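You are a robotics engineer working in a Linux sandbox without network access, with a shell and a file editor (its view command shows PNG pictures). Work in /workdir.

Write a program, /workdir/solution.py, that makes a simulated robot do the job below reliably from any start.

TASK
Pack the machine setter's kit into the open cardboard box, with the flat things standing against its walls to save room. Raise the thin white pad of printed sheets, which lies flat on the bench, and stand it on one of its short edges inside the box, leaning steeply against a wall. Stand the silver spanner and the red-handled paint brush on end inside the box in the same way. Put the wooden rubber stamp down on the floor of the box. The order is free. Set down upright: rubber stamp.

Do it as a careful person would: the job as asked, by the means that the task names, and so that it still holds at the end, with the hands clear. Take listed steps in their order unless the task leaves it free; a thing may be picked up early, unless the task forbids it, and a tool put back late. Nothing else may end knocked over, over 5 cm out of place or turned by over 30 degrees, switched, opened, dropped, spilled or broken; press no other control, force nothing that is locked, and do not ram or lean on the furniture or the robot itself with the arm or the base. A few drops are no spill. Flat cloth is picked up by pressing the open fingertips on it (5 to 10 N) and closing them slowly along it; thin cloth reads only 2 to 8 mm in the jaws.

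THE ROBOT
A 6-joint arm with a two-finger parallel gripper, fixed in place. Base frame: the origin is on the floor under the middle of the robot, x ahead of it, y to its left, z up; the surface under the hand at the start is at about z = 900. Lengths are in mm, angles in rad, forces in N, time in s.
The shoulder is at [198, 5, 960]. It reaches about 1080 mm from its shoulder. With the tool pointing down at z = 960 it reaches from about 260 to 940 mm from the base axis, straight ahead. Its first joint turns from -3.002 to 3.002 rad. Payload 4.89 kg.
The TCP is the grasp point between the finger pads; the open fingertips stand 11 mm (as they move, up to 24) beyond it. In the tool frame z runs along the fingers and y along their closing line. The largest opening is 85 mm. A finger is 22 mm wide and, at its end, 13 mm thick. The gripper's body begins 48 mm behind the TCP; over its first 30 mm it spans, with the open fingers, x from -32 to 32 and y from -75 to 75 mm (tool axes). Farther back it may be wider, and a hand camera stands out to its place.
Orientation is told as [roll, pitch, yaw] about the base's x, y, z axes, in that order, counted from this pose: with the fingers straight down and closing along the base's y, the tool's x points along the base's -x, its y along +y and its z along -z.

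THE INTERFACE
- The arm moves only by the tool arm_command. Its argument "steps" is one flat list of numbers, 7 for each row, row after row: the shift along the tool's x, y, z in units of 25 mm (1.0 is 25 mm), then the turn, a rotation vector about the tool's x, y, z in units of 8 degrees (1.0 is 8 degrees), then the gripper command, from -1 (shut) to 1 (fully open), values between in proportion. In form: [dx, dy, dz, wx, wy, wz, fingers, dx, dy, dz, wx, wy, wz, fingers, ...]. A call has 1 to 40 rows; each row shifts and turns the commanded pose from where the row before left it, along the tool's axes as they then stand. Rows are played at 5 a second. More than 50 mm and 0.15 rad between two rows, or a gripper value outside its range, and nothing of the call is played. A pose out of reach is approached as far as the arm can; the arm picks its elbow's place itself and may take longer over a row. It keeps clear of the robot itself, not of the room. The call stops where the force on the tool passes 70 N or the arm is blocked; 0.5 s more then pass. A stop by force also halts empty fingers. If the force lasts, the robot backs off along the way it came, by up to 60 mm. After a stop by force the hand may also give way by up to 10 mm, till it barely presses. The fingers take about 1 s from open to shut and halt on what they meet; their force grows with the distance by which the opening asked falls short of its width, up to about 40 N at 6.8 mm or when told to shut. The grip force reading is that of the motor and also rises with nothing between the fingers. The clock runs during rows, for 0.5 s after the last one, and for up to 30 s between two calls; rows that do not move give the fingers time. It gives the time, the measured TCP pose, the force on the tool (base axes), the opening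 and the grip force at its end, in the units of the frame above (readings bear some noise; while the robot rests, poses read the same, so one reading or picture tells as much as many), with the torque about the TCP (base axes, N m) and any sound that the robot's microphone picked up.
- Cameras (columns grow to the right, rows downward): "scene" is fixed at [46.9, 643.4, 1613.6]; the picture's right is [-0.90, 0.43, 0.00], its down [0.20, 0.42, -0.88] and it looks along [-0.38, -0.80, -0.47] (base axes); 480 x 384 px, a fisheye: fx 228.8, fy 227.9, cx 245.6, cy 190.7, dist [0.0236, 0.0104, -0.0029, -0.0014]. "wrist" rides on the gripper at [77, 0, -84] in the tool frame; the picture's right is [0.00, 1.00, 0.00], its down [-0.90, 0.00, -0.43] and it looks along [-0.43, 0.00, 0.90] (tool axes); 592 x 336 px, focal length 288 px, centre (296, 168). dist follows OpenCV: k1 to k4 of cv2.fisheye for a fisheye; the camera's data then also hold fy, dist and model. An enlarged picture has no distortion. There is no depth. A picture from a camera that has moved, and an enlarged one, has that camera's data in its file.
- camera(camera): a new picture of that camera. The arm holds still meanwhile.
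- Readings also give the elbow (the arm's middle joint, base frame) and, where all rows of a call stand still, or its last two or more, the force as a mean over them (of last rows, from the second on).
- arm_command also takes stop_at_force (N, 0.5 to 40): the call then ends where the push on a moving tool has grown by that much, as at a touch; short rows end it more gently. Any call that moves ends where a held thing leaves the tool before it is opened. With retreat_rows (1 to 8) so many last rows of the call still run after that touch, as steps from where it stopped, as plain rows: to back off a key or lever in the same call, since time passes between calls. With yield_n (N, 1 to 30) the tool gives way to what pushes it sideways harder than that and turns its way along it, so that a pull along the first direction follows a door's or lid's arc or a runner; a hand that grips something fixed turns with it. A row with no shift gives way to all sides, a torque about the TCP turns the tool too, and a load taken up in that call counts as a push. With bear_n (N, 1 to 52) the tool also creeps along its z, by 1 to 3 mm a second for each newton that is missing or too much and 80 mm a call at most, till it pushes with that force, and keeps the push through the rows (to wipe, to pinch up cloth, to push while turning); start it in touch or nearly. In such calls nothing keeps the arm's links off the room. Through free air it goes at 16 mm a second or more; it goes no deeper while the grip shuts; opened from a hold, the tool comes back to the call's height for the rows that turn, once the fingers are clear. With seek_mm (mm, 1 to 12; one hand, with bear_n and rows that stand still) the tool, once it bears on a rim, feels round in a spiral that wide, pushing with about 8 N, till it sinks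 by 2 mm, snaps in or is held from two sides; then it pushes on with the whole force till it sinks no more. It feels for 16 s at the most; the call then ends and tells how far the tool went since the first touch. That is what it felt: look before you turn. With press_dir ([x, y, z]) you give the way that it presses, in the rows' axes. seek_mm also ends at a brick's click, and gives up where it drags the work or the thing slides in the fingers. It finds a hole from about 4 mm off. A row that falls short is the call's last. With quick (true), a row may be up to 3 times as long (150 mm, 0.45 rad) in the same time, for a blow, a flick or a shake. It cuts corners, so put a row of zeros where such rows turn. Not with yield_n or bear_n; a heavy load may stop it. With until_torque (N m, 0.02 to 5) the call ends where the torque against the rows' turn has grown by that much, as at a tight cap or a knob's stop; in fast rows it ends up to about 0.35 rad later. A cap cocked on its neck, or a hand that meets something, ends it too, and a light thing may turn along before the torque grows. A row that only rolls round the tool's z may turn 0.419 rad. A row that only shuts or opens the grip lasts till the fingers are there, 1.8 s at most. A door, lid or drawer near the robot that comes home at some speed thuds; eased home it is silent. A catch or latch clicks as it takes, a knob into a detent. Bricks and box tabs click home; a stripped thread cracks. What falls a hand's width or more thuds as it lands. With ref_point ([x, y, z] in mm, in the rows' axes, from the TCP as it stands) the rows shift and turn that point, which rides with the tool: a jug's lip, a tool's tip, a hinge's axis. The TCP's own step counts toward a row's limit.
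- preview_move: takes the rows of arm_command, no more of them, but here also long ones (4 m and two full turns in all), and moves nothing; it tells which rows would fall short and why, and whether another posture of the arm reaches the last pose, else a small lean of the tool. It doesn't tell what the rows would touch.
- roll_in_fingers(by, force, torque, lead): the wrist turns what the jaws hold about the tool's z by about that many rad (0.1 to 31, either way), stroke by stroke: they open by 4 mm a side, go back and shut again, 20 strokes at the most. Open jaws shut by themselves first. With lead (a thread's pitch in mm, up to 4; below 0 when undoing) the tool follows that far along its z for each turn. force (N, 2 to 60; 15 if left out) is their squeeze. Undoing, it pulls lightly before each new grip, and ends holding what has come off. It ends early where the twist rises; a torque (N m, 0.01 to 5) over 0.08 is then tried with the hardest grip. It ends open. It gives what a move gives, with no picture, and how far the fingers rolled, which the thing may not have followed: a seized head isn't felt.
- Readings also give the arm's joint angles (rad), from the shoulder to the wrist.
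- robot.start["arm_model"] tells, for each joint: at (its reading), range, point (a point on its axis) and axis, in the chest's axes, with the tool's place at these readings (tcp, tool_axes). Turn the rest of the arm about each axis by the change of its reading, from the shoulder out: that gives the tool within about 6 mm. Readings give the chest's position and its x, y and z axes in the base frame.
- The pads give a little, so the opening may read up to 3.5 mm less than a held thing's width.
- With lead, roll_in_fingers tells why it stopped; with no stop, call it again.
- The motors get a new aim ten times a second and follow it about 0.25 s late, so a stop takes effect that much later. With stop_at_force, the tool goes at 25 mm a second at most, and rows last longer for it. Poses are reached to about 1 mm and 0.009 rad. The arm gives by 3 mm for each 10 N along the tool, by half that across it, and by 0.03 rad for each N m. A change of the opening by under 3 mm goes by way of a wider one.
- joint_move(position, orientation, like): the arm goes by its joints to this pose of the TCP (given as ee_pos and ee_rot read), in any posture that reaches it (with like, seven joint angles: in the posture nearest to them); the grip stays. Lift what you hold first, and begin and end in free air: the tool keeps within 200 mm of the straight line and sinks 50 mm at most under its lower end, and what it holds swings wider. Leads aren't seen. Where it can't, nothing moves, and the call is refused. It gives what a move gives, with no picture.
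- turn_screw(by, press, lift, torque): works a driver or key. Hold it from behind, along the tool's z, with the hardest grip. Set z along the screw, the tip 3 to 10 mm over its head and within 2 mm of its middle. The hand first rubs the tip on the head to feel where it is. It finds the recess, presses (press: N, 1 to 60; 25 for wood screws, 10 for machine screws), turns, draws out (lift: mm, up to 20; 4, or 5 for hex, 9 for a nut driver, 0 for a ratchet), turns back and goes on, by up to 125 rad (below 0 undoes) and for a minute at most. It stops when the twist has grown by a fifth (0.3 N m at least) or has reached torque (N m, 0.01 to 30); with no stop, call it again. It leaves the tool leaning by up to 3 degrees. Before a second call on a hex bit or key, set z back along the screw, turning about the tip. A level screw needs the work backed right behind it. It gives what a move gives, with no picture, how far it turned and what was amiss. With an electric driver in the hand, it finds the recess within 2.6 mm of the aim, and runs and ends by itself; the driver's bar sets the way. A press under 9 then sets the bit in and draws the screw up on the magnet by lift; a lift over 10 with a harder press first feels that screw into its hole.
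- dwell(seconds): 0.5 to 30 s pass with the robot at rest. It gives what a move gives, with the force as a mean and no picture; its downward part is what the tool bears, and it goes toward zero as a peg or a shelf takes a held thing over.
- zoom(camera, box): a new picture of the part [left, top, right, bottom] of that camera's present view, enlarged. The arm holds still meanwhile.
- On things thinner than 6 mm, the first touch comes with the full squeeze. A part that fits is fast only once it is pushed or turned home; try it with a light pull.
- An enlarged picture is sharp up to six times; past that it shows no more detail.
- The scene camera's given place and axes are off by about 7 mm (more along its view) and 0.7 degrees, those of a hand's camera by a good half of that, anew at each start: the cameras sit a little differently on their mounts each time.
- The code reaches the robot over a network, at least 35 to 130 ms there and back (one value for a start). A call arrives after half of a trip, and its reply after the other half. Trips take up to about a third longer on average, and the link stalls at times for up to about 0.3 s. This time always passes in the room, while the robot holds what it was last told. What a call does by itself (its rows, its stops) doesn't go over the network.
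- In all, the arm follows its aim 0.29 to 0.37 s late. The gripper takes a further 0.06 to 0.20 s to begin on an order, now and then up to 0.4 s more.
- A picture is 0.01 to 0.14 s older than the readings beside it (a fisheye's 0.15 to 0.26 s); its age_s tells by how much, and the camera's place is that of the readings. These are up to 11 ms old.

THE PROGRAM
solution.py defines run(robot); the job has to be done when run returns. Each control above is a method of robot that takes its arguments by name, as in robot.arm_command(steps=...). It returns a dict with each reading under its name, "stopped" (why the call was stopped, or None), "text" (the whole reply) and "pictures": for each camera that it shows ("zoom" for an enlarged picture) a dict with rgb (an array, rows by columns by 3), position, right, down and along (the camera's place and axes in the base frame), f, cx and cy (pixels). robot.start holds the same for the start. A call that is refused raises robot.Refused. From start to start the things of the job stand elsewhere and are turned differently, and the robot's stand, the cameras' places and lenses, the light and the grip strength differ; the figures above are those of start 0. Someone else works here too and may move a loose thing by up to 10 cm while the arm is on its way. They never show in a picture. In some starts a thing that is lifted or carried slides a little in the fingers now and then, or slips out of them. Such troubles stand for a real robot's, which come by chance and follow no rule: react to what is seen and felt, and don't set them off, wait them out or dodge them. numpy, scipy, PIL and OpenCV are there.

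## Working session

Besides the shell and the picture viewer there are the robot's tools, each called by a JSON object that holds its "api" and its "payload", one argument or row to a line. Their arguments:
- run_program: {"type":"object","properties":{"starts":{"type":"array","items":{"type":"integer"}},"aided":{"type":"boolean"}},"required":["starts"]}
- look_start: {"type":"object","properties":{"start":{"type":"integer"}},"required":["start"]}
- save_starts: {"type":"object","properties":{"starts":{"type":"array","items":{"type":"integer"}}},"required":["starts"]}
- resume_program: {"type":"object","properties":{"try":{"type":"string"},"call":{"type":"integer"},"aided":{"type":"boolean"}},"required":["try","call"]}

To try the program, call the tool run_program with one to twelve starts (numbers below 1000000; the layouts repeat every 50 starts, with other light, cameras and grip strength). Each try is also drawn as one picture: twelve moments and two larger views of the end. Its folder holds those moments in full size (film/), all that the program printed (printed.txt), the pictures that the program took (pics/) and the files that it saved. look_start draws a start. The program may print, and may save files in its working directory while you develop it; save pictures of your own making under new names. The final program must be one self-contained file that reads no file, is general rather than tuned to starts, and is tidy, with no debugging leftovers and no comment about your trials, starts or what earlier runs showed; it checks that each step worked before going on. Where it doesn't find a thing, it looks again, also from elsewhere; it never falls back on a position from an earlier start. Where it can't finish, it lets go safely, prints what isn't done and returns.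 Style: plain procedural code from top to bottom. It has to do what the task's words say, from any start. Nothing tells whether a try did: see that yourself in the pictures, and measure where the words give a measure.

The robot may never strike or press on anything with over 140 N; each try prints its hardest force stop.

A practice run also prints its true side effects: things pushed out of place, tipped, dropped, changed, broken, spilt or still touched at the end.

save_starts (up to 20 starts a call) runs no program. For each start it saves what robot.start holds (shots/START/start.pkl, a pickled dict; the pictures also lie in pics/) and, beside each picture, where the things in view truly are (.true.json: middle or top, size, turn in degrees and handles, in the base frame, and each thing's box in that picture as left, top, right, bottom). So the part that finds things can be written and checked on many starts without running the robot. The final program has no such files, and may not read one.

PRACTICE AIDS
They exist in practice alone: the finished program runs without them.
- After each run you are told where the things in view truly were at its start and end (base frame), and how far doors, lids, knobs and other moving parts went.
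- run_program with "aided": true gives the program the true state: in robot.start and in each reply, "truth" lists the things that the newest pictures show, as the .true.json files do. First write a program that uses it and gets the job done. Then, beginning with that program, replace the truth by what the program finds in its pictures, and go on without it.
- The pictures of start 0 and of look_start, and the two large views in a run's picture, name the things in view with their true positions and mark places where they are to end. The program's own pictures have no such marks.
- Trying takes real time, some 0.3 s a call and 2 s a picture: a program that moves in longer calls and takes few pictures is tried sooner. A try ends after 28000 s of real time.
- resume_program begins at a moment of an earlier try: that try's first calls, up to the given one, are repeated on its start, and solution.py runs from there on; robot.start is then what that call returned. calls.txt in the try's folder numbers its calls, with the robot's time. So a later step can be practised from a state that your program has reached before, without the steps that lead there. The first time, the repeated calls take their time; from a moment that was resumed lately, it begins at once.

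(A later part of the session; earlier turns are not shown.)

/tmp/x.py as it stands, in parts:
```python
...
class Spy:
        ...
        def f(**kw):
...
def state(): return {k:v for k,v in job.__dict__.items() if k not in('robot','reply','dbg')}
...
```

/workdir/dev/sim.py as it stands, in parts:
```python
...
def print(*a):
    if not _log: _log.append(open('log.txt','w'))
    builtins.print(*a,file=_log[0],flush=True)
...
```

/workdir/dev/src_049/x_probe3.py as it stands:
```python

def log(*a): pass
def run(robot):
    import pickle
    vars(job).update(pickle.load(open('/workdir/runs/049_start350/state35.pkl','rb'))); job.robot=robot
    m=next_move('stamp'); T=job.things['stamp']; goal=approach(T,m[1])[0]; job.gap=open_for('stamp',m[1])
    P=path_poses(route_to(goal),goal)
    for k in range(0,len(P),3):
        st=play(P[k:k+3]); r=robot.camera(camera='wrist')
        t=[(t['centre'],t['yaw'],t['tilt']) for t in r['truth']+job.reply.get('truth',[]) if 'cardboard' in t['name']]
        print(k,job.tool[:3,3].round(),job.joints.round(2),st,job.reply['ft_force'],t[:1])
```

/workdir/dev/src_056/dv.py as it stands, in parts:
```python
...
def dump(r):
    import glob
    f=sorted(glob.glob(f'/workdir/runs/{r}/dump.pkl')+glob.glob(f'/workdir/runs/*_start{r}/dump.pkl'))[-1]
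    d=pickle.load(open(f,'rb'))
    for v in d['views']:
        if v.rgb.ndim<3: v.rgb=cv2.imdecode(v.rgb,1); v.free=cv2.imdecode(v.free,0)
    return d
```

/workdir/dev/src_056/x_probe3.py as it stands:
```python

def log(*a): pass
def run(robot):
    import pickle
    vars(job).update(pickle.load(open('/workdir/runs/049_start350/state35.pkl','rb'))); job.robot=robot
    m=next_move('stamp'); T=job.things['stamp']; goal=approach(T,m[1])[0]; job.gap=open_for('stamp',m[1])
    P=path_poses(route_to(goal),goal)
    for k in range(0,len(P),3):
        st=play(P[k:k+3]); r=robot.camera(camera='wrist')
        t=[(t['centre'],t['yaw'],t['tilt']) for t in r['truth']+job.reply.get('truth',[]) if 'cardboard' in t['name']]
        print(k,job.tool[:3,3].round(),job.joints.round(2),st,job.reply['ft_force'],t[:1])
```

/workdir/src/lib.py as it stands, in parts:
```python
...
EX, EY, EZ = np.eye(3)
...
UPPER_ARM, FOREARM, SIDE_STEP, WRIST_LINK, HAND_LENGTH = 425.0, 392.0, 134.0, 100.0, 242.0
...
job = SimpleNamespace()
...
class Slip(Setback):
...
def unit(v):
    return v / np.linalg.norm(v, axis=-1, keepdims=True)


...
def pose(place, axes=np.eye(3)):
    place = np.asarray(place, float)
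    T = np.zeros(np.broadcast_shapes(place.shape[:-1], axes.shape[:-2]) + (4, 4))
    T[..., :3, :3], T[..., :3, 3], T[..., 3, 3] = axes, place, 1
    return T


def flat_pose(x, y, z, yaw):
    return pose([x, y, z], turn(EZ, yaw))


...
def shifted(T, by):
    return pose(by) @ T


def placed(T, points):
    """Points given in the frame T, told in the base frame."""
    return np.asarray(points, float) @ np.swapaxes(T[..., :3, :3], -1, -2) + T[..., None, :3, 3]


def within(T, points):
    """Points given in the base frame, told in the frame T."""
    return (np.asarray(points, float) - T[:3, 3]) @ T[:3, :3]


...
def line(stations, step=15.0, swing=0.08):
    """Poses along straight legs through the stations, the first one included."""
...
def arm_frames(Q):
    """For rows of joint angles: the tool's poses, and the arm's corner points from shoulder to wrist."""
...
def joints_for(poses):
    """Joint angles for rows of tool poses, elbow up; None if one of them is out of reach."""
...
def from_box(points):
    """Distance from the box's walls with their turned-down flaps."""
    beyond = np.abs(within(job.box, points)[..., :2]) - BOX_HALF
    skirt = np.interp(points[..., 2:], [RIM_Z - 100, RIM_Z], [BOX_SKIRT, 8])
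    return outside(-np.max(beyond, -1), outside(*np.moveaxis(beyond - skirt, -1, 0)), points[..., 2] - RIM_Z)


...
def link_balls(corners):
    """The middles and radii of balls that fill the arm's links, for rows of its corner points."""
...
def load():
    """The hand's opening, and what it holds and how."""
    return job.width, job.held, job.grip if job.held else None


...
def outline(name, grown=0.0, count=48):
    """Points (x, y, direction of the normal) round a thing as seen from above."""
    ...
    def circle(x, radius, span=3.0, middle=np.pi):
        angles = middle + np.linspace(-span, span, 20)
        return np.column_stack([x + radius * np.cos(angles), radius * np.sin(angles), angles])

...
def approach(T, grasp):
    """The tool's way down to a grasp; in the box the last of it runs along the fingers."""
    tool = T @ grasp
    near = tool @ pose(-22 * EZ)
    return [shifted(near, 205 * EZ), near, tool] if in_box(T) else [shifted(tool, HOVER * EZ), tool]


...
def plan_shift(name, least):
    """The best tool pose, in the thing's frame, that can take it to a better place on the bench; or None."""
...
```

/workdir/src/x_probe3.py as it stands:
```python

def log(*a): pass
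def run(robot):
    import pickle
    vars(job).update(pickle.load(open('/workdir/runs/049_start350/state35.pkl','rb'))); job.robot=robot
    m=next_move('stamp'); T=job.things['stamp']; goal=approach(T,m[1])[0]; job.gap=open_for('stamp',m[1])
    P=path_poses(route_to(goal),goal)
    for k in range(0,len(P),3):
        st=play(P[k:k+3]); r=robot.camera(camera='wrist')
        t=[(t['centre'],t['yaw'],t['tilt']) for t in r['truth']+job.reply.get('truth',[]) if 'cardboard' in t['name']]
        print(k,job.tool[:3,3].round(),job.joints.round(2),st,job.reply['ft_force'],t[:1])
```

```bash
cd /workdir/runs; for d in 013_start17 036_start17 022_start117 039_start167 042_start217 047_start267 058_start367; do echo == $d; python - <<E
import pickle,glob,numpy as np,re
fs=sorted(glob.glob('$d/state*.pkl'),key=lambda f:int(re.findall(r'state(\d+)',f)[0]))
if fs:
    s=pickle.load(open(fs[0],'rb'))
    print('box',s['box'][:2,3].round(),round(np.degrees(np.arctan2(s['box'][1,0],s['box'][0,0]))),'bench',s['bench'][:2,3].round(),round(np.degrees(np.arctan2(s['bench'][1,0],s['bench'][0,0]))),{k:v[:2,3].round() for k,v in s['things'].items()})
E
grep -E "move box|END" $d/log.txt; done; head -40 058_start367/log.txt
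```

```text
== 013_start17
== 036_start17
== 022_start117
box [ 302. -420.] -44 bench [ 233. -233.] -45 {'stamp': array([ 119., -960.]), 'spanner': array([879., 232.]), 'brush': array([ 772., -105.]), 'pad': array([520., -30.])}
 448.5 END ['stamp', 'brush', 'spanner', 'pad']
== 039_start167
box [ 255. -404.] -43 bench [ 234. -234.] -45 {'stamp': array([ 125., -958.]), 'spanner': array([882., 233.]), 'brush': array([ 775., -104.]), 'pad': array([523., -29.])}
  69.8 move box shift call25
 683.0 END {'spanner', 'pad', 'stamp', 'brush'}
== 042_start217
box [ 253. -404.] -43 bench [ 233. -233.] -45 {'brush': array([ 773., -105.]), 'pad': array([521., -29.]), 'spanner': array([879., 232.]), 'stamp': array([ 122., -959.])}
  85.3 move box shift call32
 538.8 END {'brush', 'spanner', 'stamp', 'pad'}
== 047_start267
box [ 285. -465.] -43 bench [ 232. -233.] -45 {'brush': array([ 773., -107.]), 'pad': array([520., -30.]), 'spanner': array([880., 230.]), 'stamp': array([ 121., -961.])}
 575.4 END {'brush', 'stamp', 'pad', 'spanner'}
== 058_start367
box [ 254. -403.] -43 bench [ 232. -233.] -45 {'brush': array([ 773., -102.]), 'pad': array([522., -26.]), 'spanner': array([881., 236.]), 'stamp': array([ 122., -958.])}
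 923.5 END {'pad', 'spanner', 'brush'}
  27.1 spot box 0.65 [257.8 -404.7 1100.0 y-44.6] err [4.6 2.1] -0.6 tilt None pic10
  53.4 spot brush 0.89 [772.6 -102.1 908.5 y-27.7] err [-1.2  1.6] -0.7 tilt 0 pic14
  53.4 spot pad 0.94 [522.1 -25.9 903.0 y133.2] err [ 0.7 -2.2] 0.2 tilt 0 pic14
  53.4 spot spanner 0.74 [881.1 235.5 904.5 y77.3] err [ 4.9 -1.1] 0.3 tilt 1 pic14
  53.4 spot stamp 0.88 [122.3 -958.2 939.0 y-39.7] err [-0.9  0.7] -0.7 tilt 0 pic14
  87.3 spot box 0.96 [254.0 -403.0 1100.0 y137.0] err [0.7 0.7] 1.0 tilt None pic15
  87.3 move stamp None call32
 149.8 spot brush 0.88 [772.6 -101.9 908.5 y-27.3] err [-1.3  1.7] -0.3 tilt 0 pic28
 149.8 spot pad 0.94 [522.0 -26.0 903.0 y133.3] err [ 0.8 -2.1] 0.3 tilt 0 pic28
 149.8 spot spanner 0.74 [880.9 236.3 904.5 y77.0] err [ 5.6 -0.7] -0.0 tilt 1 pic28
 149.8 spot stamp 0.88 [122.0 -958.4 939.0 y-38.9] err [-0.9  1. ] 0.1 tilt 0 pic28
 149.8 setback stamp the hand has no room to take the stamp call59
 180.9 move brush take call60
 194.8 OTHER cup lid [ 704. -463.  904.] tilt 0 nearest 586.08 pic29
 194.8 OTHER plastic cup [1138.   49.  996.] tilt 0 nearest 738.08 pic29
 194.8 spot brush 0.89 [772.9 -100.9 908.5 y-28.3] err [-1.5  2.7] -1.3 tilt 0 pic29
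 201.7 touch 0.13
 206.1 shut 30.60 27.34
 206.1 held brush
 209.2 grip 0.87 [-0.4 -1.1  2.8  0.5] 5.52 pic30 inhand [46.   0.9 65.5] model [45.2 -0.8 64.1] tilt 0 model 1
 241.5 over pic31 inhand [46.   1.3 66.6] model [45.2 -0.8 64.1] tilt 77 model 76 call73
 241.5 grip 0.87 [ 0.2 -0.2  1.9  0.6] 2.58 pic31 inhand [46.   1.3 66.6] model [45.2 -0.8 64.1] tilt 77 model 76
 247.2 rim [58.7 87.7 79.4]
 247.2 grip 0.85 [ 0.4 -0.1  1.2  0.5] 2.22 pic32 inhand [45.3  0.8 66.1] model [45.2 -0.8 64.1] tilt 77 model 76
 255.9 floor True 1.49
 255.9 grip 0.87 [ 0.4 -0.2 -0.2  0.3] 1.82 pic33 inhand [45.4  1.8 66.8] model [46.3 -0.8 65. ] tilt 77 model 76
 267.9 MOVED brush [ 209. -455. 1014.] 43.00 -> [ 208. -458. 1013.] 47.00 tilt 76 pic34
 267.9 spot box 0.92 [253.6 -404.1 1100.0 y-43.0] err [ 1.2 -0.3] 1.0 tilt None pic34
 267.9 inbox brush 0.70 [207.5 -458.5 1014.3 y46.9] err [-0.8  0. ] -0.1 tilt 76 my 75 dz 1 pic34
 267.9 move pad slide call83
 275.7 spot pad 0.96 [522.0 -26.0 903.0 y133.3] err [ 0.8 -2.1] 0.3 tilt 0 pic35
 282.3 touch 0.11
 282.3 spot pad 0.93 [522.2 -27.6 903.0 y132.4] err [ 0.1 -0.4] -0.6 tilt 0 pic36
 286.9 call92 STOP stopped in row 1: the held thing left the tool; the commanded pose is now the measured one [] rows 1 p [498.9, -4.6, 924.6] w 72.6 held None since 80.8
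 290.3 MOVED pad [522. -28. 903.] 133.00 -> [498.  -6. 903.] 134.00 tilt 0 pic37
 290.3 spot pad 0.95 [499.2 -5.4 903.0 y134.8] err [-0.4 -1.3] 0.8 tilt 0 pic37
 290.3 move pad pinch call95
 297.0 spot pad 0.93 [499.0 -6.0 903.0 y134.1] err [-0.7 -0.7] 0.1 tilt 0 pic38
 313.2 shut 6.00 6
 313.2 held padgrep: 013_start17/log.txt: No such file or directory
grep: 036_start17/log.txt: No such file or directory
```

```bash
cd /workdir/runs; head -32 042_start217/log.txt | cut -c1-170; sed -n 30,58p 042_start217/calls.txt | cut -c1-200; grep -n "ridge" 0{39_start167,42_start217,47_start267}/solution.py | head; diff <(sed -n '/^def link_balls/,/^def room_at/p' 042_start217/solution.py) <(sed -n '/^def link_balls/,/^def room_at/p' 058_start367/solution.py)
```

```text
  28.3 spot box 0.65 [257.9 -408.4 1100.0 y135.9] err [ 7.3 -0.5] -0.1 tilt None pic10
  51.6 spot brush 0.85 [772.7 -104.7 908.5 y-27.4] err [ 0.1 -0.8] -0.4 tilt 0 pic14
  51.6 spot pad 0.89 [520.7 -29.1 903.0 y132.8] err [-1.3  1.6] -0.2 tilt 0 pic14
  51.6 spot spanner 0.74 [879.5 231.6 904.5 y77.1] err [ 0.7 -0.3] 0.1 tilt 1 pic14
  51.6 spot stamp 0.80 [121.5 -958.7 939.0 y-42.0] err [-0.7  1.6] -4.0 tilt 0 pic14
  85.3 spot box 0.96 [253.0 -403.7 1100.0 y-43.2] err [ 0.5 -0.5] 0.8 tilt None pic15
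  85.3 move stamp None call32
  85.3 move box shift call32
 110.9 touch 0.06
 122.4 MOVED box [ 253. -406. 1000.] -44.00 -> [ 279. -432. 1000.] -44.00 tilt 0 pic16
 122.4 spot box 0.92 [278.2 -429.1 1100.0 y137.0] err [-0.5 -0.6] 1.0 tilt None pic16
 125.9 spot box 0.96 [279.3 -430.0 1100.0 y-43.5] err [ 1.  -0.5] 0.5 tilt None pic17
 125.9 move stamp shift call43
 150.2 spot stamp 0.88 [120.6 -957.5 939.0 y141.6] err [0.8 1.2] -0.4 tilt 0 pic18
 159.2 shut 31.20 32.00
 159.2 held stamp
 196.7 move stamp take call57
 199.3 MOVED stamp [ 122. -957.  939.] 142.00 -> [  47. -560.  939.] 15.00 tilt 0 pic19
 199.3 spot stamp 0.91 [47.8 -560.6 939.0 y13.0] err [ 0.6 -0.8] -2.0 tilt 0 pic19
 208.2 shut 31.10 32.00
 208.2 held stamp
 225.4 over pic20 inhand [-6.8  0.  21.1] model [-8.8  0.3 20.2] tilt 0 model 1 call66
 225.4 rim [ 98.2 100. ]
 239.2 floor True 0.20
 254.7 MOVED stamp [ 280. -433. 1172.] 153.00 -> [ 281. -432.  945.] 153.00 tilt 0 pic21
 254.7 spot box 0.96 [279.2 -430.0 1100.0 y-43.3] err [ 0.8 -0.6] 0.7 tilt None pic21
 254.7 inbox stamp 0.68 [280.2 -432.0 945.0 y-27.6] err [0.7 0.4] -0.6 tilt 0 my 0 dz 0 pic21
 254.7 move brush shift call74
 264.1 OTHER cup lid [ 704. -463.  904.] tilt 0 nearest 586.08 pic22
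 264.1 OTHER plastic cup [1138.   50.  996.] tilt 0 nearest 738.61 pic22
 264.1 spot brush 0.86 [770.1 -103.7 908.5 y-27.7] err [-2.7 -1. ] -0.7 tilt 0 pic22
 271.0 touch 0.02
30 51.8 s camera
31 85.3 s arm_command
32 85.4 s camera
33 98.3 s arm_command
34 107.1 s arm_command
35 108.8 s arm_command
36 110.9 s arm_command
37 112.5 s arm_command
38 115.2 s arm_command
39 119.2 s arm_command
40 122.4 s arm_command
41 122.6 s camera
42 125.9 s arm_command
43 126.0 s camera
44 147.7 s arm_command
45 150.2 s arm_command
46 150.4 s camera
47 151.5 s arm_command
48 155.3 s arm_command
49 159.2 s arm_command
50 160.7 s arm_command
51 162.5 s arm_command
52 183.6 s arm_command
53 185.4 s arm_command
54 190.1 s arm_command
55 192.1 s arm_command
56 195.0 s arm_command
57 196.7 s arm_command
58 199.3 s arm_command
039_start167/solution.py:284:    ridge = 35 * side + 33 * np.cross(side, unit(outer - shoulder))
039_start167/solution.py:286:             (wrist + 0.24 * (wrist - centre), centre, 4, 46, 45), (shoulder + ridge, outer + ridge, 14, 30, 30)]
042_start217/solution.py:284:    ridge = 35 * side + 33 * np.cross(side, unit(outer - shoulder))
042_start217/solution.py:286:             (wrist + 0.24 * (wrist - centre), centre, 4, 46, 45), (shoulder + ridge, outer + ridge, 14, 30, 30)]
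047_start267/solution.py:295:    ridges = [out * side + down * under for out, down in ((56, 42), (14, 49), (-30, 47))]
047_start267/solution.py:298:    links += [((2 * shoulder + outer) / 3 + ridge, outer + ridge, 10, 32, 32) for ridge in ridges]
5,7c5,9
<     ridge = 35 * side + 33 * np.cross(side, unit(outer - shoulder))
<     links = [(shoulder, outer, 10, 54, 54), (outer, elbow, 4, 60, 60), (elbow, cuff, 10, 58, 48), (cuff, wrist, 4, 61, 44),
<              (wrist + 0.24 * (wrist - centre), centre, 4, 46, 45), (shoulder + ridge, outer + ridge, 14, 30, 30)]
---
>     under = np.cross(side, unit(outer - shoulder))
>     ridges = [out * side + down * under for out, down in ((56, 42), (14, 49), (-30, 47))]
>     links = [(shoulder, outer, 10, 54, 54), (outer, elbow, 4, 60, 60), (elbow, cuff, 10, 58, 48),
>              (cuff, wrist, 4, 61, 44), (wrist + 0.24 * (wrist - centre), centre, 4, 46, 45)]
>     links += [((2 * shoulder + outer) / 3 + ridge, outer + ridge, 10, 32, 32) for ridge in ridges]
```

```bash
cd /workdir; ls dev dev/* | head -60; ls runs | sed 's/_.*//' | uniq -c | tr '\n' ' '; for f in src/t4[0-9].py src/t5[0-9].py src/v1[0-5].py src/x_corner.py src/x_probe3.py; do if grep -q -i -E "ridge|under" $f; then echo "== $f"; head -c 1500 $f; fi; done
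```

```text
dev/base.py
dev/cal.py
dev/pts12.pkl
dev/pts20.pkl
dev/pts23.pkl
dev/pts27.pkl
dev/pts43.pkl
dev/pts9.pkl
dev/s0.png
dev/s1.png
dev/sheet.py
dev/sim.py
dev/solution_048.py
dev/st.py
dev/st2.py
dev/sv0.pkl
dev/sv12.pkl
dev/sv17.pkl
dev/sv2.pkl
dev/sv20.pkl
dev/sv22.pkl
dev/sv23.pkl
dev/sv27.pkl
dev/sv43.pkl
dev/sv5.pkl
dev/sv9.pkl
dev/t1.py
dev/t2.py
dev/v.png
dev/v2.png
dev/v2.py
dev/x1.py
dev/x2.py
dev/x3.py
dev/x4.py
dev/x5.py
dev/x6.py

dev:
base.py
cal.py
pts12.pkl
pts20.pkl
pts23.pkl
pts27.pkl
pts43.pkl
pts9.pkl
s0.png
s1.png
sheet.py
sim.py
solution_048.py
src_0330
src_042
src_047
src_049
src_056
st.py
st2.py
sv0.pkl
      1 002       1 005       1 006       1 007       6 008       1 009       1 010       1 011       6 012      10 013       2 014       8 015       1 016       1 017       1 018       2 019       6 020       2 021      10 022       8 023       1 024       1 025       1 026       5 027       3 028      12 029       1 030       1 031       1 032      12 033       8 034      12 035       1 036       1 037       1 038      12 039       1 040      12 041      12 042      12 043       1 044       1 045       1 046       6 047      12 048      12 049       1 050       1 051       1 052       1 053       1 054      12 055       1 056       1 057      12 058 
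```

```bash
cd /workdir; ls -d runs/04[3-7]*; ls -lt --time-style=full-iso src/t4*.py src/t5*.py src/v1*.py src/x_*.py | awk '{print $7,$9}' | cut -c1-8,19- | tr '\n' ' '; for d in runs/04[3-7]*; do echo $d $(stat -c %y $d/solution.py | cut -c12-19); done | awk '{print $1,$2}' | tr '\n' ' '; grep -l -E "link_balls|corners" src/t*.py src/v*.py src/x_*.py
```

```text
runs/043_start219
runs/043_start220
runs/043_start221
runs/043_start222
runs/043_start223
runs/043_start224
runs/043_start225
runs/043_start226
runs/043_start227
runs/043_start228
runs/043_start229
runs/043_start230
runs/044_start226
runs/045_start226
runs/046_start226
runs/047_start219
runs/047_start226
runs/047_start248
runs/047_start267
runs/047_start269
runs/047_start276
08:49:11 src/t58.py 07:00:19 src/t59.py 06:59:39 src/t57.py 06:55:18 src/x_corner.py 06:19:39 src/t56.py 05:38:20 src/t55.py 05:23:40 src/t53.py 05:23:28 src/t54.py 05:19:46 src/t52.py 05:19:18 src/t51.py 05:03:14 src/t50.py 05:00:33 src/t49.py 04:59:40 src/t48.py 04:56:05 src/x_probe3.py 04:55:39 src/t47.py 04:55:21 src/t46.py 03:11:07 src/t45.py 03:07:08 src/x_probe2.py 03:06:38 src/t44.py 02:59:52 src/t43.py 02:59:30 src/t42.py 01:58:10 src/t41.py 01:54:18 src/t40.py 00:15:12 src/x_res2.py 00:07:50 src/v15.py 23:25:10 src/v14.py 23:12:24 src/v13.py 22:54:31 src/x_data.py 22:54:31 src/x_drop2.py 22:43:00 src/v12.py 20:53:58 src/x_res.py 20:51:04 src/v11.py 20:49:55 src/x_hand.py 18:47:29 src/x_drop.py 18:42:43 src/v10.py 18:39:40 src/x_dev.py 18:06:33 src/x_drop0.py 17:50:39 src/x_probe.py 08:51:35 src/x_prev.py 08:50:13 src/x_mast.py 08:47:28 src/x_drift.py 08:10:39 src/t5.py 08:09:57 src/t4.py 08:01:29 src/v1.py 07:54:44 src/x_survey.py runs/043_start219 02:18:43 runs/043_start220 02:18:39 runs/043_start221 02:18:42 runs/043_start222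 02:18:21 runs/043_start223 02:17:58 runs/043_start224 02:17:58 runs/043_start225 02:18:20 runs/043_start226 02:17:59 runs/043_start227 02:18:18 runs/043_start228 02:18:43 runs/043_start229 02:17:58 runs/043_start230 02:18:21 runs/044_start226 03:00:55 runs/045_start226 03:03:19 runs/046_start226 03:07:39 runs/047_start219 03:13:15 runs/047_start226 03:13:14 runs/047_start248 03:12:23 runs/047_start267 03:12:28 runs/047_start269 03:12:25 runs/047_start276 03:12:24 src/t23.py
src/t43.py
src/t44.py
src/t45.py
src/x_probe.py
```

```bash
cd /workdir/runs; for d in 042* 043*; do n=$(grep -c "MOVED box" $d/log.txt 2>/dev/null); if [ "$n" != "0" ]; then echo == $d; grep -B2 "MOVED box" $d/log.txt | cut -c1-160; fi; done
```

```text
== 042_start210
 275.3 floor True 9.03
 287.3 MOVED pad [6.360e+02 1.000e+00 1.195e+03] 4.00 -> [652.   1. 978.] 0.00 tilt 106 pic32
 287.3 MOVED box [ 543.   -3. 1000.] 0.00 -> [ 546.   -3. 1000.] 0.00 tilt 0 pic32
== 042_start211
 315.0 floor True 4.13
 330.2 MOVED pad [ 550. -444. 1200.] -131.00 -> [ 561. -432.  978.] -131.00 tilt 105 pic33
 330.2 MOVED box [ 491. -516. 1000.] 49.00 -> [ 492. -513. 1000.] 49.00 tilt 0 pic33
== 042_start213
 168.2 grip 0.71 [ 0.3 -0.6  0.6  0.3] 1.19 pic24 inhand [41.2 -0.5 58.3] model [40.3  0.2 57.2] tilt 75 model 76
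 178.2 floor True 0.64
 178.2 MOVED box [ 603.  -16. 1000.] -12.00 -> [ 607.  -17. 1000.] -12.00 tilt 0 pic25
== 042_start215
 327.8 floor True 18.53
 339.5 MOVED pad [ 382. -346. 1193.] -47.00 -> [ 368. -332.  978.] -43.00 tilt 76 pic38
 339.5 MOVED box [ 451. -413. 1000.] -44.00 -> [ 449. -410. 1000.] -43.00 tilt 0 pic38
== 042_start217
  85.3 move box shift call32
 110.9 touch 0.06
 122.4 MOVED box [ 253. -406. 1000.] -44.00 -> [ 279. -432. 1000.] -44.00 tilt 0 pic16
== 043_start220
 414.9 deep brush 0.67 [315.0 -394.5 997.7 y-27.0] pic53 pic54 pic55 pic56 err [0.1 1.8] 2.0 tilt 54 my 53 dz 1 pic56
 414.9 move brush prop call162
 459.1 MOVED box [ 408. -382. 1000.] -39.00 -> [ 410. -386. 1000.] -40.00 tilt 0 pic57
== 043_start221
 480.5 floor True 11.73
 492.6 MOVED pad [ 378. -507. 1194.] 118.00 -> [ 363. -499.  978.] 139.00 tilt 105 pic46
 492.6 MOVED box [ 452. -570. 1000.] -42.00 -> [ 449. -568. 1000.] -42.00 tilt 0 pic46
== 043_start223
 336.9 floor True 1.53
 347.7 MOVED pad [ 418.   24. 1202.] 160.00 -> [401.  30. 978.] 159.00 tilt 105 pic33
 347.7 MOVED box [ 508.  -14. 1000.] -21.00 -> [ 504.  -13. 1000.] -21.00 tilt 0 pic33
== 043_start224
  28.9 spot box 0.61 [341.6 -412.0 1100.0 y-137.8] err [ 1.1 -0.9] 0.2 tilt None pic10
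  45.1 MOVED box [ 340. -412. 1000.] -138.00 -> [ 386. -494. 1000.] -139.00 tilt 0 pic11
== 043_start226
 440.3 move stamp take call152
 461.0 MOVED pad [ 390. -424.  978.] -138.00 -> [ 393. -429.  977.] -138.00 tilt 107 pic44
 461.0 MOVED box [ 334. -481. 1000.] -48.00 -> [ 338. -486.  999.] -48.00 tilt 0 pic44
--
1122.6 move spanner prop call314
1176.2 MOVED pad [ 393. -429.  978.] -138.00 -> [ 396. -437.  978.] -139.00 tilt 107 pic101
1176.2 MOVED box [ 338. -486. 1000.] -48.00 -> [ 340. -494. 1000.] -50.00 tilt 0 pic101
== 043_start227
 756.6 floor True 8.33
 772.0 MOVED pad [ 454. -447. 1195.] 144.00 -> [ 463. -461.  978.] 132.00 tilt 106 pic69
 772.0 MOVED box [ 391. -379. 1000.] -48.00 -> [ 393. -381. 1000.] -48.00 tilt 0 pic69
== 043_start229
 411.1 floor True 16.23
 422.3 MOVED pad [ 567.  -99. 1197.] -22.00 -> [ 552. -107.  978.] 14.00 tilt 106 pic40
 422.3 MOVED box [ 660.  -76. 1000.] 13.00 -> [ 657.  -77. 1000.] 13.00 tilt 0 pic40
== 043_start230
 172.8 grip 0.73 [-0.   0.7 -0.2  0.3] 0.59 pic24 inhand [ 3.7 -1.9 87.3] model [ 9.  -1.  77.3] tilt 74 model 76
 180.0 floor True 8.77
 180.0 MOVED box [ 543.  -53. 1000.] 0.00 -> [ 547.  -53. 1000.] 0.00 tilt 0 pic25
```

```bash
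cd /workdir; for f in t43 t44 t45 x_probe2; do echo "=== $f"; cat src/$f.py; done; for d in 044 045 046; do echo == $d; cat runs/${d}_start226/printed.txt | tail -30 | cut -c1-200; done
```

```text
=== t43
from dv import *
from lib import *
state('043_start226',37)
print(job.joints.round(3),job.tool[:3,3].round(1),job.aim[:3,3].round(1), joints_for(job.tool[None]))
print(arm_frames(job.joints[None])[0][0][:3,3].round(1))
print(why(job.joints[None],job.width))
state('043_start226',35)
kind,g=next_move('stamp'); T=job.things['stamp']; way=approach(T,g); Q=joints_for(line(way)); print(Q.round(2), way[0][:3,3].round())
for q in Q:
    links,r=link_balls(arm_frames(q[None])[1]); d=from_box(links[0])-r; print(d.argmin(),d.min().round(1),d[:10].min().round(1),d[14:24].min().round(1),within(job.box,links[0,d.argmin()]).round())
d=dump('043_start226'); print(d['views'][0].truth and [t for v in d['views'][:17] for t in v.truth if 'box' in t['name']][:1])
print(job.box.round(2))
=== t44
from dv import *
from lib import *
out=pickle.load(open('/workdir/runs/045_start226/touch.pkl','rb'))
img=np.full((700,1400,3),255,np.uint8); cols=[(255,0,0),(0,160,0),(0,0,255),(200,0,200),(0,160,160),(0,0,0)]
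for (q,b0,b1,st),col in zip(out,cols):
    q=q-[0,0.006,0,0,0,0]
    job.box=flat_pose(*b0[0][:2],900,np.radians(b0[1]))
    c=arm_frames(q[None])[1]; sh,outer,elbow=c[0,:3]; side=(outer-elbow)/SIDE_STEP; al=unit(outer-sh); F=pose(outer,np.column_stack([al,side,np.cross(al,side)]))
    rim=placed(job.box,outline('box',0,600)*[1,1,0]+[0,0,200]); p=within(F,rim)
    links,r=link_balls(c); d=from_box(links[0])-r
    print(q[:2].round(3),'model room',d.min().round(1),d.argmin(), 'radial',np.hypot(np.maximum(p[:,0],0),p[:,2]).min().round())
    for a,s,n in p:
        rad=np.hypot(max(a,0),n)
        if rad<130 and -150<s<150: cv2.circle(img,(int(350+2.2*s),int(50+4*rad)),2,col,-1)
        if -150<a<150 and -150<s<150: cv2.circle(img,(int(1050+2.2*a),int(50-4*n)),2,col,-1)
for k in range(-140,141,20):
    cv2.line(img,(int(350+2.2*k),0),(int(350+2.2*k),700),(220,220,220)); cv2.putText(img,str(k),(int(340+2.2*k),20),0,0.35,(0,0,0)); cv2.putText(img,str(k),(int(1040+2.2*k),20),0,0.35,(0,0,0))
for k in range(0,141,10): cv2.line(img,(0,50+4*k),(1400,50+4*k),(220,220,220)); cv2.putText(img,str(k),(0,50+4*k),0,0.4,(0,0,0))
cv2.imwrite('/workdir/tmp.png',img)
=== t45
from dv import *
from lib import *
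import lib
def lb(corners, R=(56,40,32), I=(-36,40,28), main=62):
    shoulder, outer, elbow, cuff, wrist, centre = np.moveaxis(corners, 1, 0)
    side = (outer - elbow) / SIDE_STEP
    n = np.cross(side, unit(outer - shoulder))
    r1 = R[0]*side+R[1]*n; r2=I[0]*side+I[1]*n
    links = [(shoulder, outer, 10, main, main), (outer, elbow, 4, 60, 60), (elbow, cuff, 10, 58, 48),
             (cuff, wrist, 4, 61, 44), (wrist + 0.24 * (wrist - centre), centre, 4, 46, 45),
             (shoulder + r1, outer + r1, 14, R[2], R[2]),(shoulder + r2, outer + r2, 14, I[2], I[2])]
    return (np.concatenate([np.linspace(a, b, count, axis=1) for a, b, count, *_ in links], 1),
            np.concatenate([np.linspace(first, last, count) for *_, count, first, last in links]))
img=np.full((700,1400,3),255,np.uint8); cols=[(255,0,0),(0,160,0),(0,0,255),(200,0,200),(0,160,160),(0,0,0)]
for run in ('045','046'):
  out=pickle.load(open(f'/workdir/runs/{run}_start226/touch.pkl','rb'))
  for (q,b0,b1,st),col in zip(out,cols):
    q=q-[0,0.006,0,0,0,0]
    job.box=flat_pose(*b0[0][:2],900,np.radians(b0[1]))
    c=arm_frames(q[None])[1]; sh,outer,elbow=c[0,:3]; side=(outer-elbow)/SIDE_STEP; al=unit(outer-sh); F=pose(outer,np.column_stack([al,side,np.cross(al,side)]))
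    rim=placed(job.box,outline('box',0,600)*[1,1,0]+[0,0,200]); p=within(F,rim)
    links,r=link_balls(c); d=from_box(links[0])-r
    l2,r2=lb(c); d2=from_box(l2[0])-r2
    print(run,q[:2].round(3),st,'old',d.min().round(1),d.argmin(),'new',d2.min().round(1),d2.argmin(), b0,b1)
    for a,s,n in p:
        if a<0 and -150<s<150 and abs(n)<140: cv2.circle(img,(int(350+2.2*s),int(50+4*abs(n))),2,col,-1 if run=='045' else 1)
        if -450<a<150 and -100<s<100: cv2.circle(img,(int(1250+1.2*a),int(50+4*abs(n))),2,col,-1 if run=='045' else 1)
for k in range(-140,141,20):
    cv2.line(img,(int(350+2.2*k),0),(int(350+2.2*k),700),(220,220,220)); cv2.putText(img,str(k),(int(340+2.2*k),20),0,0.35,(0,0,0))
for k in range(0,141,10): cv2.line(img,(0,50+4*k),(1400,50+4*k),(220,220,220)); cv2.putText(img,str(k),(0,50+4*k),0,0.4,(0,0,0))
cv2.imwrite('/workdir/tmp.png',img)
=== x_probe2

def log(*a): pass
def run(robot):
    import pickle
    vars(job).update(robot=robot, camera_fix=np.eye(4), calibrated=False, cast=0, gap=OPEN, held=None, things={},
                     packed=set(), lost=set(), failed=[], fits={}, pad_place=None, box_shifted=False, dice=np.random.default_rng(1))
    note(robot.start); job.aim=job.tool
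    def joint_go(q,n=None,**k):
        job.aim=job.tool
        if n: return play(arm_frames(np.linspace(job.joints,q,n+1)[1:])[0])
        p=joint_path([job.joints,np.array(q)]); return play(path_poses(p,arm_frames(p[-1:])[0][0]),**k)
    def box():
        t=[t for t in robot.camera(camera='scene')['truth'] if 'cardboard' in t['name']]
        return (t[0]['centre'],t[0]['yaw'],t[0]['tilt']) if t else None
    out=[]
    def Q(q1,q2): return np.array([q1,q2,0.5,q2+0.5+1.57,2.6,0])
    joint_go(Q(-1.5,0.5))
    for q1 in (-1.38,-1.28,-1.18,-1.1,-1.04,-0.98):
        joint_go(Q(q1,0.85)); b0=box(); q2=0.93; joint_go(Q(q1,q2),4)
        while q2<1.3:
            q2+=0.012; st=joint_go(Q(q1,q2),2); b=box()
            if st or b!=b0 or q2-job.joints[1]>0.012: break
        print(q1,round(q2,3),job.joints.round(3).tolist(),st,b0,b); out.append((job.joints,b0,b,st))
        joint_go(Q(q1,0.85),6)
    pickle.dump(out,open('touch.pkl','wb'))
== 044
[-0.3, 0.504, 0.895, 1.396, 1.573, 0.0]
[0.503, 0.904, 0.499, 1.405, 1.574, 0.003]
[1.3, 0.909, 0.487, 1.389, 1.574, 0.003]
== 045
-1.5 1.014 [-1.497, 1.012, 0.496, 3.084, 1.58, -0.002] None ([332.0, -481.0, 1000.0], -48.0, 0) ([333.0, -481.0, 998.0], -48.0, 0)
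-1.6 1.026 [-1.6, 1.025, 0.503, 3.103, 1.574, 0.0] None ([333.0, -481.0, 1000.0], -48.0, 0) ([335.0, -482.0, 999.0], -48.0, 0)
-1.66 1.038 [-1.662, 1.033, 0.504, 3.103, 1.566, 0.007] None ([335.0, -482.0, 1000.0], -48.0, 0) ([335.0, -483.0, 1000.0], -48.0, 0)
-1.72 1.05 [-1.719, 1.054, 0.494, 3.121, 1.573, 0.003] None ([335.0, -483.0, 1000.0], -48.0, 0) ([336.0, -483.0, 1000.0], -48.0, 0)
-1.78 1.086 [-1.78, 1.086, 0.501, 3.157, 1.567, -0.007] None ([336.0, -484.0, 1000.0], -48.0, 0) ([337.0, -485.0, 1000.0], -48.0, 0)
-1.84 1.134 [-1.841, 1.134, 0.501, 3.208, 1.567, 0.002] None ([337.0, -485.0, 1000.0], -48.0, 0) ([338.0, -486.0, 1000.0], -48.0, 0)
== 046
-1.38 1.002 [-1.379, 1.002, 0.497, 3.072, 2.602, 0.0] None ([332.0, -481.0, 1000.0], -48.0, 0) ([333.0, -481.0, 999.0], -48.0, 0)
-1.28 0.99 [-1.279, 1.004, 0.476, 3.054, 2.606, -0.003] None ([333.0, -481.0, 1000.0], -48.0, 0) ([333.0, -481.0, 999.0], -48.0, 0)
-1.18 1.026 [-1.182, 1.026, 0.499, 3.101, 2.599, -0.003] None ([333.0, -481.0, 1000.0], -48.0, 0) ([333.0, -481.0, 999.0], -48.0, 0)
-1.1 1.038 [-1.1, 1.045, 0.489, 3.105, 2.606, 0.0] None ([333.0, -481.0, 1000.0], -48.0, 0) ([333.0, -482.0, 1000.0], -48.0, 0)
-1.04 1.086 [-1.038, 1.084, 0.497, 3.15, 2.606, -0.003] None ([333.0, -482.0, 1000.0], -48.0, 0) ([333.0, -483.0, 999.0], -48.0, 0)
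-0.98 1.086 [-0.979, 1.087, 0.494, 3.15, 2.602, 0.005] None ([333.0, -484.0, 1000.0], -48.0, 0) ([333.0, -484.0, 999.0], -48.0, 0)
```

```bash
cd /workdir/src; cat > t69.py <<'E'
from dv import *
from lib import *
import glob,re
img=np.full((900,1400,3),255,np.uint8); cols=[(255,0,0),(0,160,0),(0,0,255),(200,0,200),(0,160,160),(0,0,0)]
def show(tag,q,col,fill):
    c=arm_frames(q[None])[1]; sh,outer,elbow=c[0,:3]; side=(outer-elbow)/SIDE_STEP; al=unit(outer-sh); F=pose(sh,np.column_stack([al,side,np.cross(side,al)]))
    rim=placed(job.box,outline('box',0,600)*[1,1,0]+[0,0,200]); p=within(F,rim)
    links,r=link_balls(c); d=from_box(links[0])-r
    rad=np.hypot(p[:,1],p[:,2]); k=rad.argmin()
    print(tag,q[:3].round(3),'model',d.min().round(1),d.argmin(),'nearest rim pt (along,side,under)',p[k].round(),'rad',rad[k].round())
    for a,s,n in p:
        if -150<s<150 and abs(n)<140 and a<470: 
            cv2.circle(img,(int(350+2.2*s),int(50+4*abs(n))),2,col,fill)
            if a>100: cv2.circle(img,(int(700+1.4*a),int(50+4*np.hypot(n,s))),2,col,fill)
for run in ('045','046'):
  out=pickle.load(open(f'/workdir/runs/{run}_start226/touch.pkl','rb'))
  for (q,b0,b1,st),col in zip(out,cols):
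    q=q-[0,0.006,0,0,0,0]
    job.box=flat_pose(*b0[0][:2],900,np.radians(b0[1]))
    show(run,q,(255,0,0) if run=='045' else (0,160,0),-1)
print(sorted(glob.glob('/workdir/runs/042_start217/state*')))
state('042_start217',43)
T=job.things['stamp']
print(job.box[:2,3],T[:3,3])
import lib
old=lib.link_balls
def lb(corners):
    shoulder, outer, elbow, cuff, wrist, centre = np.moveaxis(corners, 1, 0)
    side = (outer - elbow) / SIDE_STEP
    ridge = 35 * side + 33 * np.cross(side, unit(outer - shoulder))
    links = [(shoulder, outer, 10, 54, 54), (outer, elbow, 4, 60, 60), (elbow, cuff, 10, 58, 48), (cuff, wrist, 4, 61, 44),
             (wrist + 0.24 * (wrist - centre), centre, 4, 46, 45), (shoulder + ridge, outer + ridge, 14, 30, 30)]
    return (np.concatenate([np.linspace(a, b, count, axis=1) for a, b, count, *_ in links], 1),
            np.concatenate([np.linspace(first, last, count) for *_, count, first, last in links]))
lib.link_balls=lb
g=plan_shift('stamp',3) ; print(g is not None)
lib.link_balls=old
if g is not None:
    Q=joints_for(line(approach(T,g)))
    for q in Q[[0,-1]]: show('217',q,(0,0,255),1)
for k in range(-140,141,20):
    cv2.line(img,(int(350+2.2*k),0),(int(350+2.2*k),900),(220,220,220)); cv2.putText(img,str(k),(int(340+2.2*k),20),0,0.35,(0,0,0))
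for k in range(100,471,50):
    cv2.line(img,(int(700+1.4*k),0),(int(700+1.4*k),900),(220,220,220)); cv2.putText(img,str(k),(int(690+1.4*k),20),0,0.35,(0,0,0))
for k in range(0,201,10): cv2.line(img,(0,50+4*k),(1400,50+4*k),(220,220,220)); cv2.putText(img,str(k),(0,50+4*k),0,0.4,(0,0,0))
cv2.imwrite('/workdir/tmp.png',img)
E
python t69.py
```

```text
045 [-1.497  1.006  0.496] model -1.0 39 nearest rim pt (along,side,under) [394.  35.  84.] rad 91.0
045 [-1.6    1.019  0.503] model 0.8 40 nearest rim pt (along,side,under) [404.  42.  84.] rad 94.0
045 [-1.662  1.027  0.504] model 2.6 40 nearest rim pt (along,side,under) [414.  48.  87.] rad 99.0
045 [-1.719  1.048  0.494] model 2.1 40 nearest rim pt (along,side,under) [428.  51.  85.] rad 99.0
045 [-1.78   1.08   0.501] model -1.2 41 nearest rim pt (along,side,under) [438.  63.  75.] rad 98.0
045 [-1.841  1.128  0.501] model 0.7 41 nearest rim pt (along,side,under) [430.  89.  49.] rad 102.0
046 [-1.379  0.996  0.497] model 0.1 39 nearest rim pt (along,side,under) [388.  27.  85.] rad 89.0
046 [-1.279  0.998  0.476] model 3.6 50 nearest rim pt (along,side,under) [388.  21.  84.] rad 87.0
046 [-1.182  1.02   0.499] model 5.9 60 nearest rim pt (along,side,under) [400.  -9.  81.] rad 82.0
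046 [-1.1    1.039  0.489] model 3.0 60 nearest rim pt (along,side,under) [409. -41.  78.] rad 88.0
046 [-1.038  1.078  0.497] model 4.0 15 nearest rim pt (along,side,under) [417. -66.  65.] rad 92.0
046 [-0.979  1.081  0.494] model 2.9 15 nearest rim pt (along,side,under) [421. -91.  66.] rad 112.0
['/workdir/runs/042_start217/state102.pkl', '/workdir/runs/042_start217/state104.pkl', '/workdir/runs/042_start217/state114.pkl', '/workdir/runs/042_start217/state126.pkl', '/workdir/runs/042_start217/state135.pkl', '/workdir/runs/042_start217/state143.pkl', '/workdir/runs/042_start217/state155.pkl', '/workdir/runs/042_start217/state32.pkl', '/workdir/runs/042_start217/state43.pkl', '/workdir/runs/042_start217/state57.pkl', '/workdir/runs/042_start217/state66.pkl', '/workdir/runs/042_start217/state74.pkl', '/workdir/runs/042_start217/state89.pkl']
[ 279.32459425 -430.04791404] [ 121.54371217 -958.65930896  939.        ]
True
217 [-1.729  0.861  0.911] model -3.8 37 nearest rim pt (along,side,under) [296.  66.  70.] rad 96.0
217 [-1.729  0.915  0.996] model -17.4 37 nearest rim pt (along,side,under) [311.  56.  63.] rad 84.0
```

View /workdir/tmp.png

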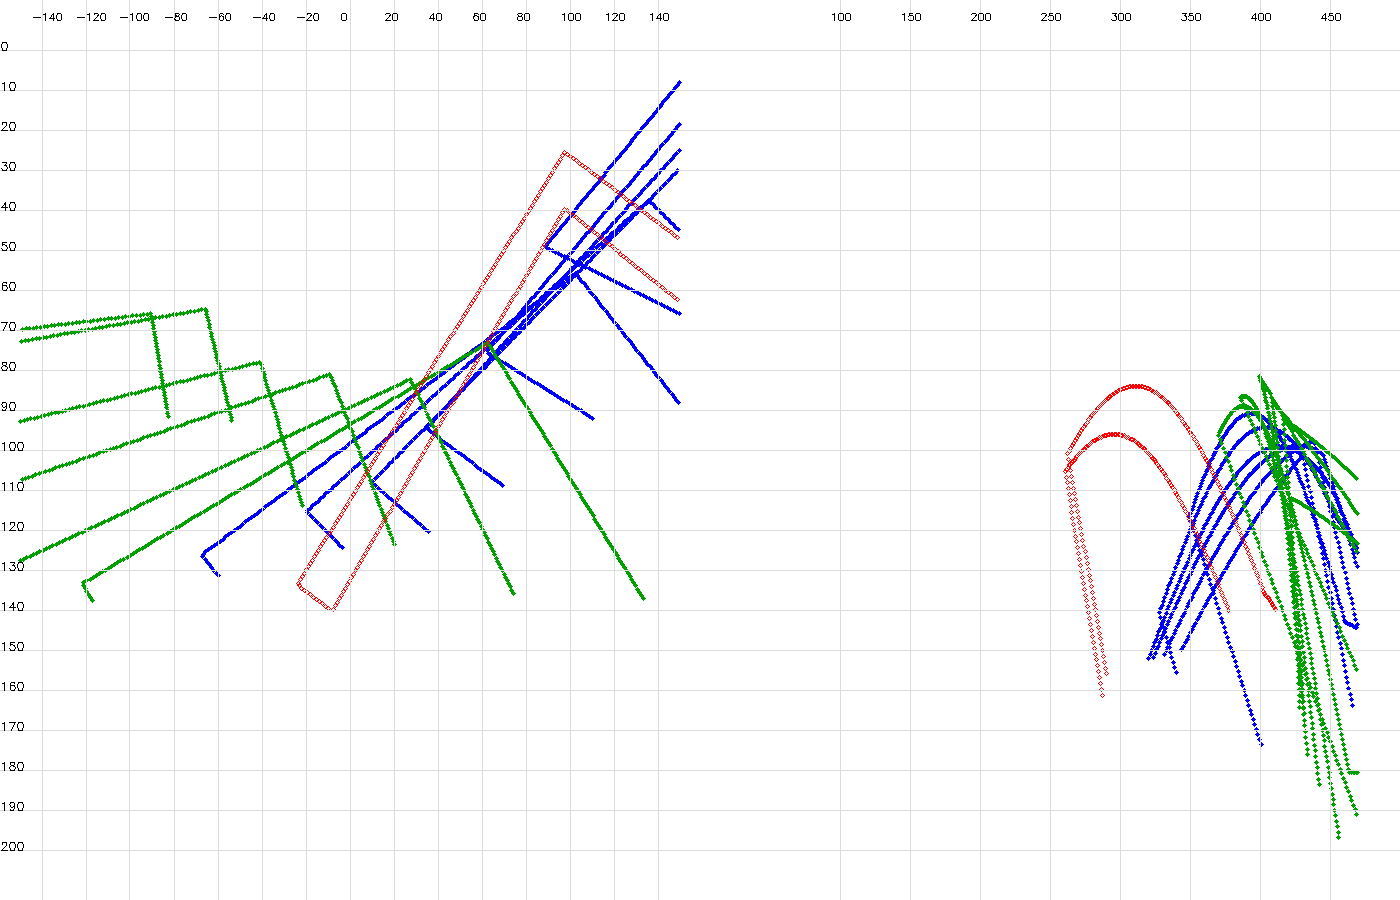

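```bash
cd /workdir/src; cat t23.py; echo ======; cat x_probe.py; cat > t70.py <<'E'
from dv import *
from lib import *
import glob
def show(tag,q):
    c=arm_frames(q[None])[1]; sh,outer,elbow=c[0,:3]; side=(outer-elbow)/SIDE_STEP; al=unit(outer-sh); F=pose(sh,np.column_stack([al,side,np.cross(side,al)]))
    rim=placed(job.box,outline('box',0,600)*[1,1,0]+[0,0,200]); p=within(F,rim)
    links,r=link_balls(c); d=from_box(links[0])-r
    rad=np.hypot(p[:,1],p[:,2]); k=rad.argmin()
    print(tag,q[:3].round(3),'model',d.min().round(1),d.argmin(),'nearest rim pt (along,side,under)',p[k].round(),'rad',rad[k].round())
for run,st in (('042_start217',43),('039_start167',None)):
    d=dump(run)
    if st: state(run,st)
    else:
        fs=sorted(int(f.split('state')[-1][:-4]) for f in glob.glob(f'/workdir/runs/{run}/state*')); print(fs); state(run,fs[1])
    print(run,job.box[:2,3],vars(d['views'][0]).keys())
    for i,v in enumerate(d['views'][:24]):
        T=getattr(v,'tool',None)
        if T is not None and T[1,3]<-800:
            print(i,T[:3,3].round(),T[:3,2].round(2))
            for dz in (0,-70):
                show(dz,joints_for(shifted(T,dz*EZ)[None])[0])
E
python t70.py
```

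```text
import sys,pickle; sys.path.insert(0,'/workdir/src')
import numpy as np, lib as L
job=L.job
P=pickle.load(open('/workdir/runs/026_start130/probe.pkl','rb'))
for q,b0,b,hit in P:
    job.box=b0
    T,c=L.arm_frames(q[None]); l,rad=L.link_balls(c); d=L.from_box(l)[0]-rad; k=d.argmin()
    sh,outer,elbow,cuff,wrist,centre=c[0]
    p=l[0,k]; g=np.array([L.from_box(p+e)-L.from_box(p) for e in np.eye(3)])
    side=(outer-elbow)/134; fore=L.unit(cuff-elbow); w=L.unit(centre-wrist)
    print(hit,k,round(d.min(),1),'dist',round(d.min()+rad[k],1),'toward: side %.2f fore %.2f w %.2f tool %.2f'%(-g@side,-g@fore,-g@w,-g@T[0,:3,2]),'z',round(p[2]),'moved',round(L.apart(b,b0),1), np.round(q,2))
======

def _run(robot):
    import glob,re
    f=min(glob.glob('/workdir/runs/023_start130/state*.pkl'),key=lambda f:int(re.findall(r'\d+',f)[-1]))
    job.__dict__.update(pickle.load(open(f,'rb')),robot=robot); note(robot.start); job.aim=job.tool; job.gap=SHUT
    rng=np.random.default_rng(6); out=[]
    def tb(r):
        t=[t for t in r['truth'] if t['name']=='open cardboard box'][0]; c=[t for t in r['truth'] if t['name']=='carton']
        return flat_pose(*t['centre'][:2],900,t['yaw']*DEG)@pose(OFF),t
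    r=robot.camera(camera='scene'); OFF=np.zeros(3); b,_=tb(r); OFF=within(b,job.box[:3,3]); print(OFF)
    link=np.repeat(np.arange(6),[10,4,10,4,3,14])
    def dist(T):
        Q=joints_for(T[None])
        if Q is None: return None
        l,rad=link_balls(arm_frames(Q)[1]); return from_box(l)[0]-rad
    targets=[(23,24,25),(25,26),(28,29,30),(17,18,19,20,21,22),(23,24),(27,28),(23,24)]*6
    for tg in targets:
        job.box,t0=tb(robot.camera(camera='scene'))
        for _ in range(6000):
            p=job.box[:3,3]+[rng.uniform(-350,450),rng.uniform(-500,500),rng.uniform(40,330)]
            T=pose(p,slanted(heading(rng.uniform(-np.pi,np.pi)),rng.uniform(0,80)*DEG)@turn(EZ,rng.uniform(-3,3)))
            d=dist(T)
            if d is None or d.argmin() not in tg or not 32<d.min()<50: continue
            hb=hand_balls(0); P=placed(T,hb[:,:3])
            if (from_box(P)-hb[:,3]).min()<d.min()+25 or room_along([T],0)<d.min()-1 or (from_bench(P)-hb[:,3]).min()<60 or (from_others(P,None)-hb[:,3]).min()<55: continue
            if route_to(T) is not None: break
        else: continue
        try: travel(T)
        except Setback: continue
        b0=tb(job.reply)[0]; hit=None; e0=job.aim[:3,3]-job.tool[:3,3]
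        for k in range(30):
            ds=[dist(shifted(job.aim,e)) for e in (0*EX,2*EX,2*EY,2*EZ)]
            if any(x is None for x in ds): break
            g=np.array([x.min()-ds[0].min() for x in ds[1:]])/2
            if np.linalg.norm(g)<0.1 or ds[0].min()<-14: hit='none'; break
            goal=shifted(job.aim,-unit(g)*min(2.5/np.linalg.norm(g),8)); st=play([goal,goal]); b,t=tb(job.reply)
            if apart(b,b0)>1.5 or t['tilt']>0: hit='moved'; break
            if st or np.linalg.norm(goal[:3,3]-job.tool[:3,3]-e0)>5: hit='blocked'; break
        l,rad=link_balls(arm_frames(job.joints[None])[1]); d=from_box(l)[0]-rad
        out.append((job.joints,b0,b,hit))
        pickle.dump(out,open('probe.pkl','wb'))
        play(line([job.aim,T],8)[1:])
042_start217 [ 279.32459425 -430.04791404] dict_keys(['rgb', 'lens', 'given', 'tool', 'pose', 'free', 'truth', 'width', 'n', 'held', 'grip', 'box', 'things', 'packed', 'tr'])
18 [ 118. -950. 1038.] [ 0.2  -0.64 -0.74]
0 [-1.729  0.861  0.92 ] model -3.9 37 nearest rim pt (along,side,under) [296.  66.  69.] rad 96.0
-70 [-1.729  0.916  1.002] model -17.7 37 nearest rim pt (along,side,under) [312.  55.  63.] rad 84.0
[25, 36, 44, 52, 65, 74, 82, 93, 96, 111, 123, 125, 135, 147, 156, 164, 175, 178, 190, 192]
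039_start167 [ 281.80171838 -431.28163542] dict_keys(['rgb', 'lens', 'given', 'tool', 'pose', 'free', 'truth', 'width', 'n', 'held', 'grip', 'box', 'things', 'packed', 'tr'])
14 [ 122. -946. 1036.] [ 0.36 -0.7  -0.62]
0 [-1.776  0.861  1.029] model 1.1 37 nearest rim pt (along,side,under) [297.  75.  71.] rad 103.0
-70 [-1.776  0.931  1.086] model -13.4 37 nearest rim pt (along,side,under) [319.  61.  63.] rad 87.0
15 [ 119. -949. 1040.] [ 0.28 -0.74 -0.62]
0 [-1.757  0.851  1.044] model 1.8 37 nearest rim pt (along,side,under) [294.  74.  71.] rad 103.0
-70 [-1.757  0.923  1.101] model -14.2 37 nearest rim pt (along,side,under) [316.  60.  64.] rad 87.0
16 [ 119. -949. 1040.] [ 0.28 -0.74 -0.62]
0 [-1.757  0.852  1.043] model 1.7 37 nearest rim pt (along,side,under) [294.  74.  71.] rad 103.0
-70 [-1.757  0.923  1.101] model -14.3 37 nearest rim pt (along,side,under) [316.  60.  63.] rad 87.0
17 [ 118. -948. 1040.] [ 0.29 -0.74 -0.61]
0 [-1.761  0.85   1.048] model 2.5 37 nearest rim pt (along,side,under) [293.  75.  71.] rad 103.0
-70 [-1.761  0.922  1.105] model -13.6 37 nearest rim pt (along,side,under) [315.  61.  63.] rad 88.0
18 [ 119. -949. 1040.] [ 0.25 -0.62 -0.74]
0 [-1.74   0.866  0.898] model -3.1 37 nearest rim pt (along,side,under) [299.  69.  70.] rad 98.0
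-70 [-1.74   0.919  0.984] model -15.3 37 nearest rim pt (along,side,under) [314.  59.  63.] rad 86.0
```

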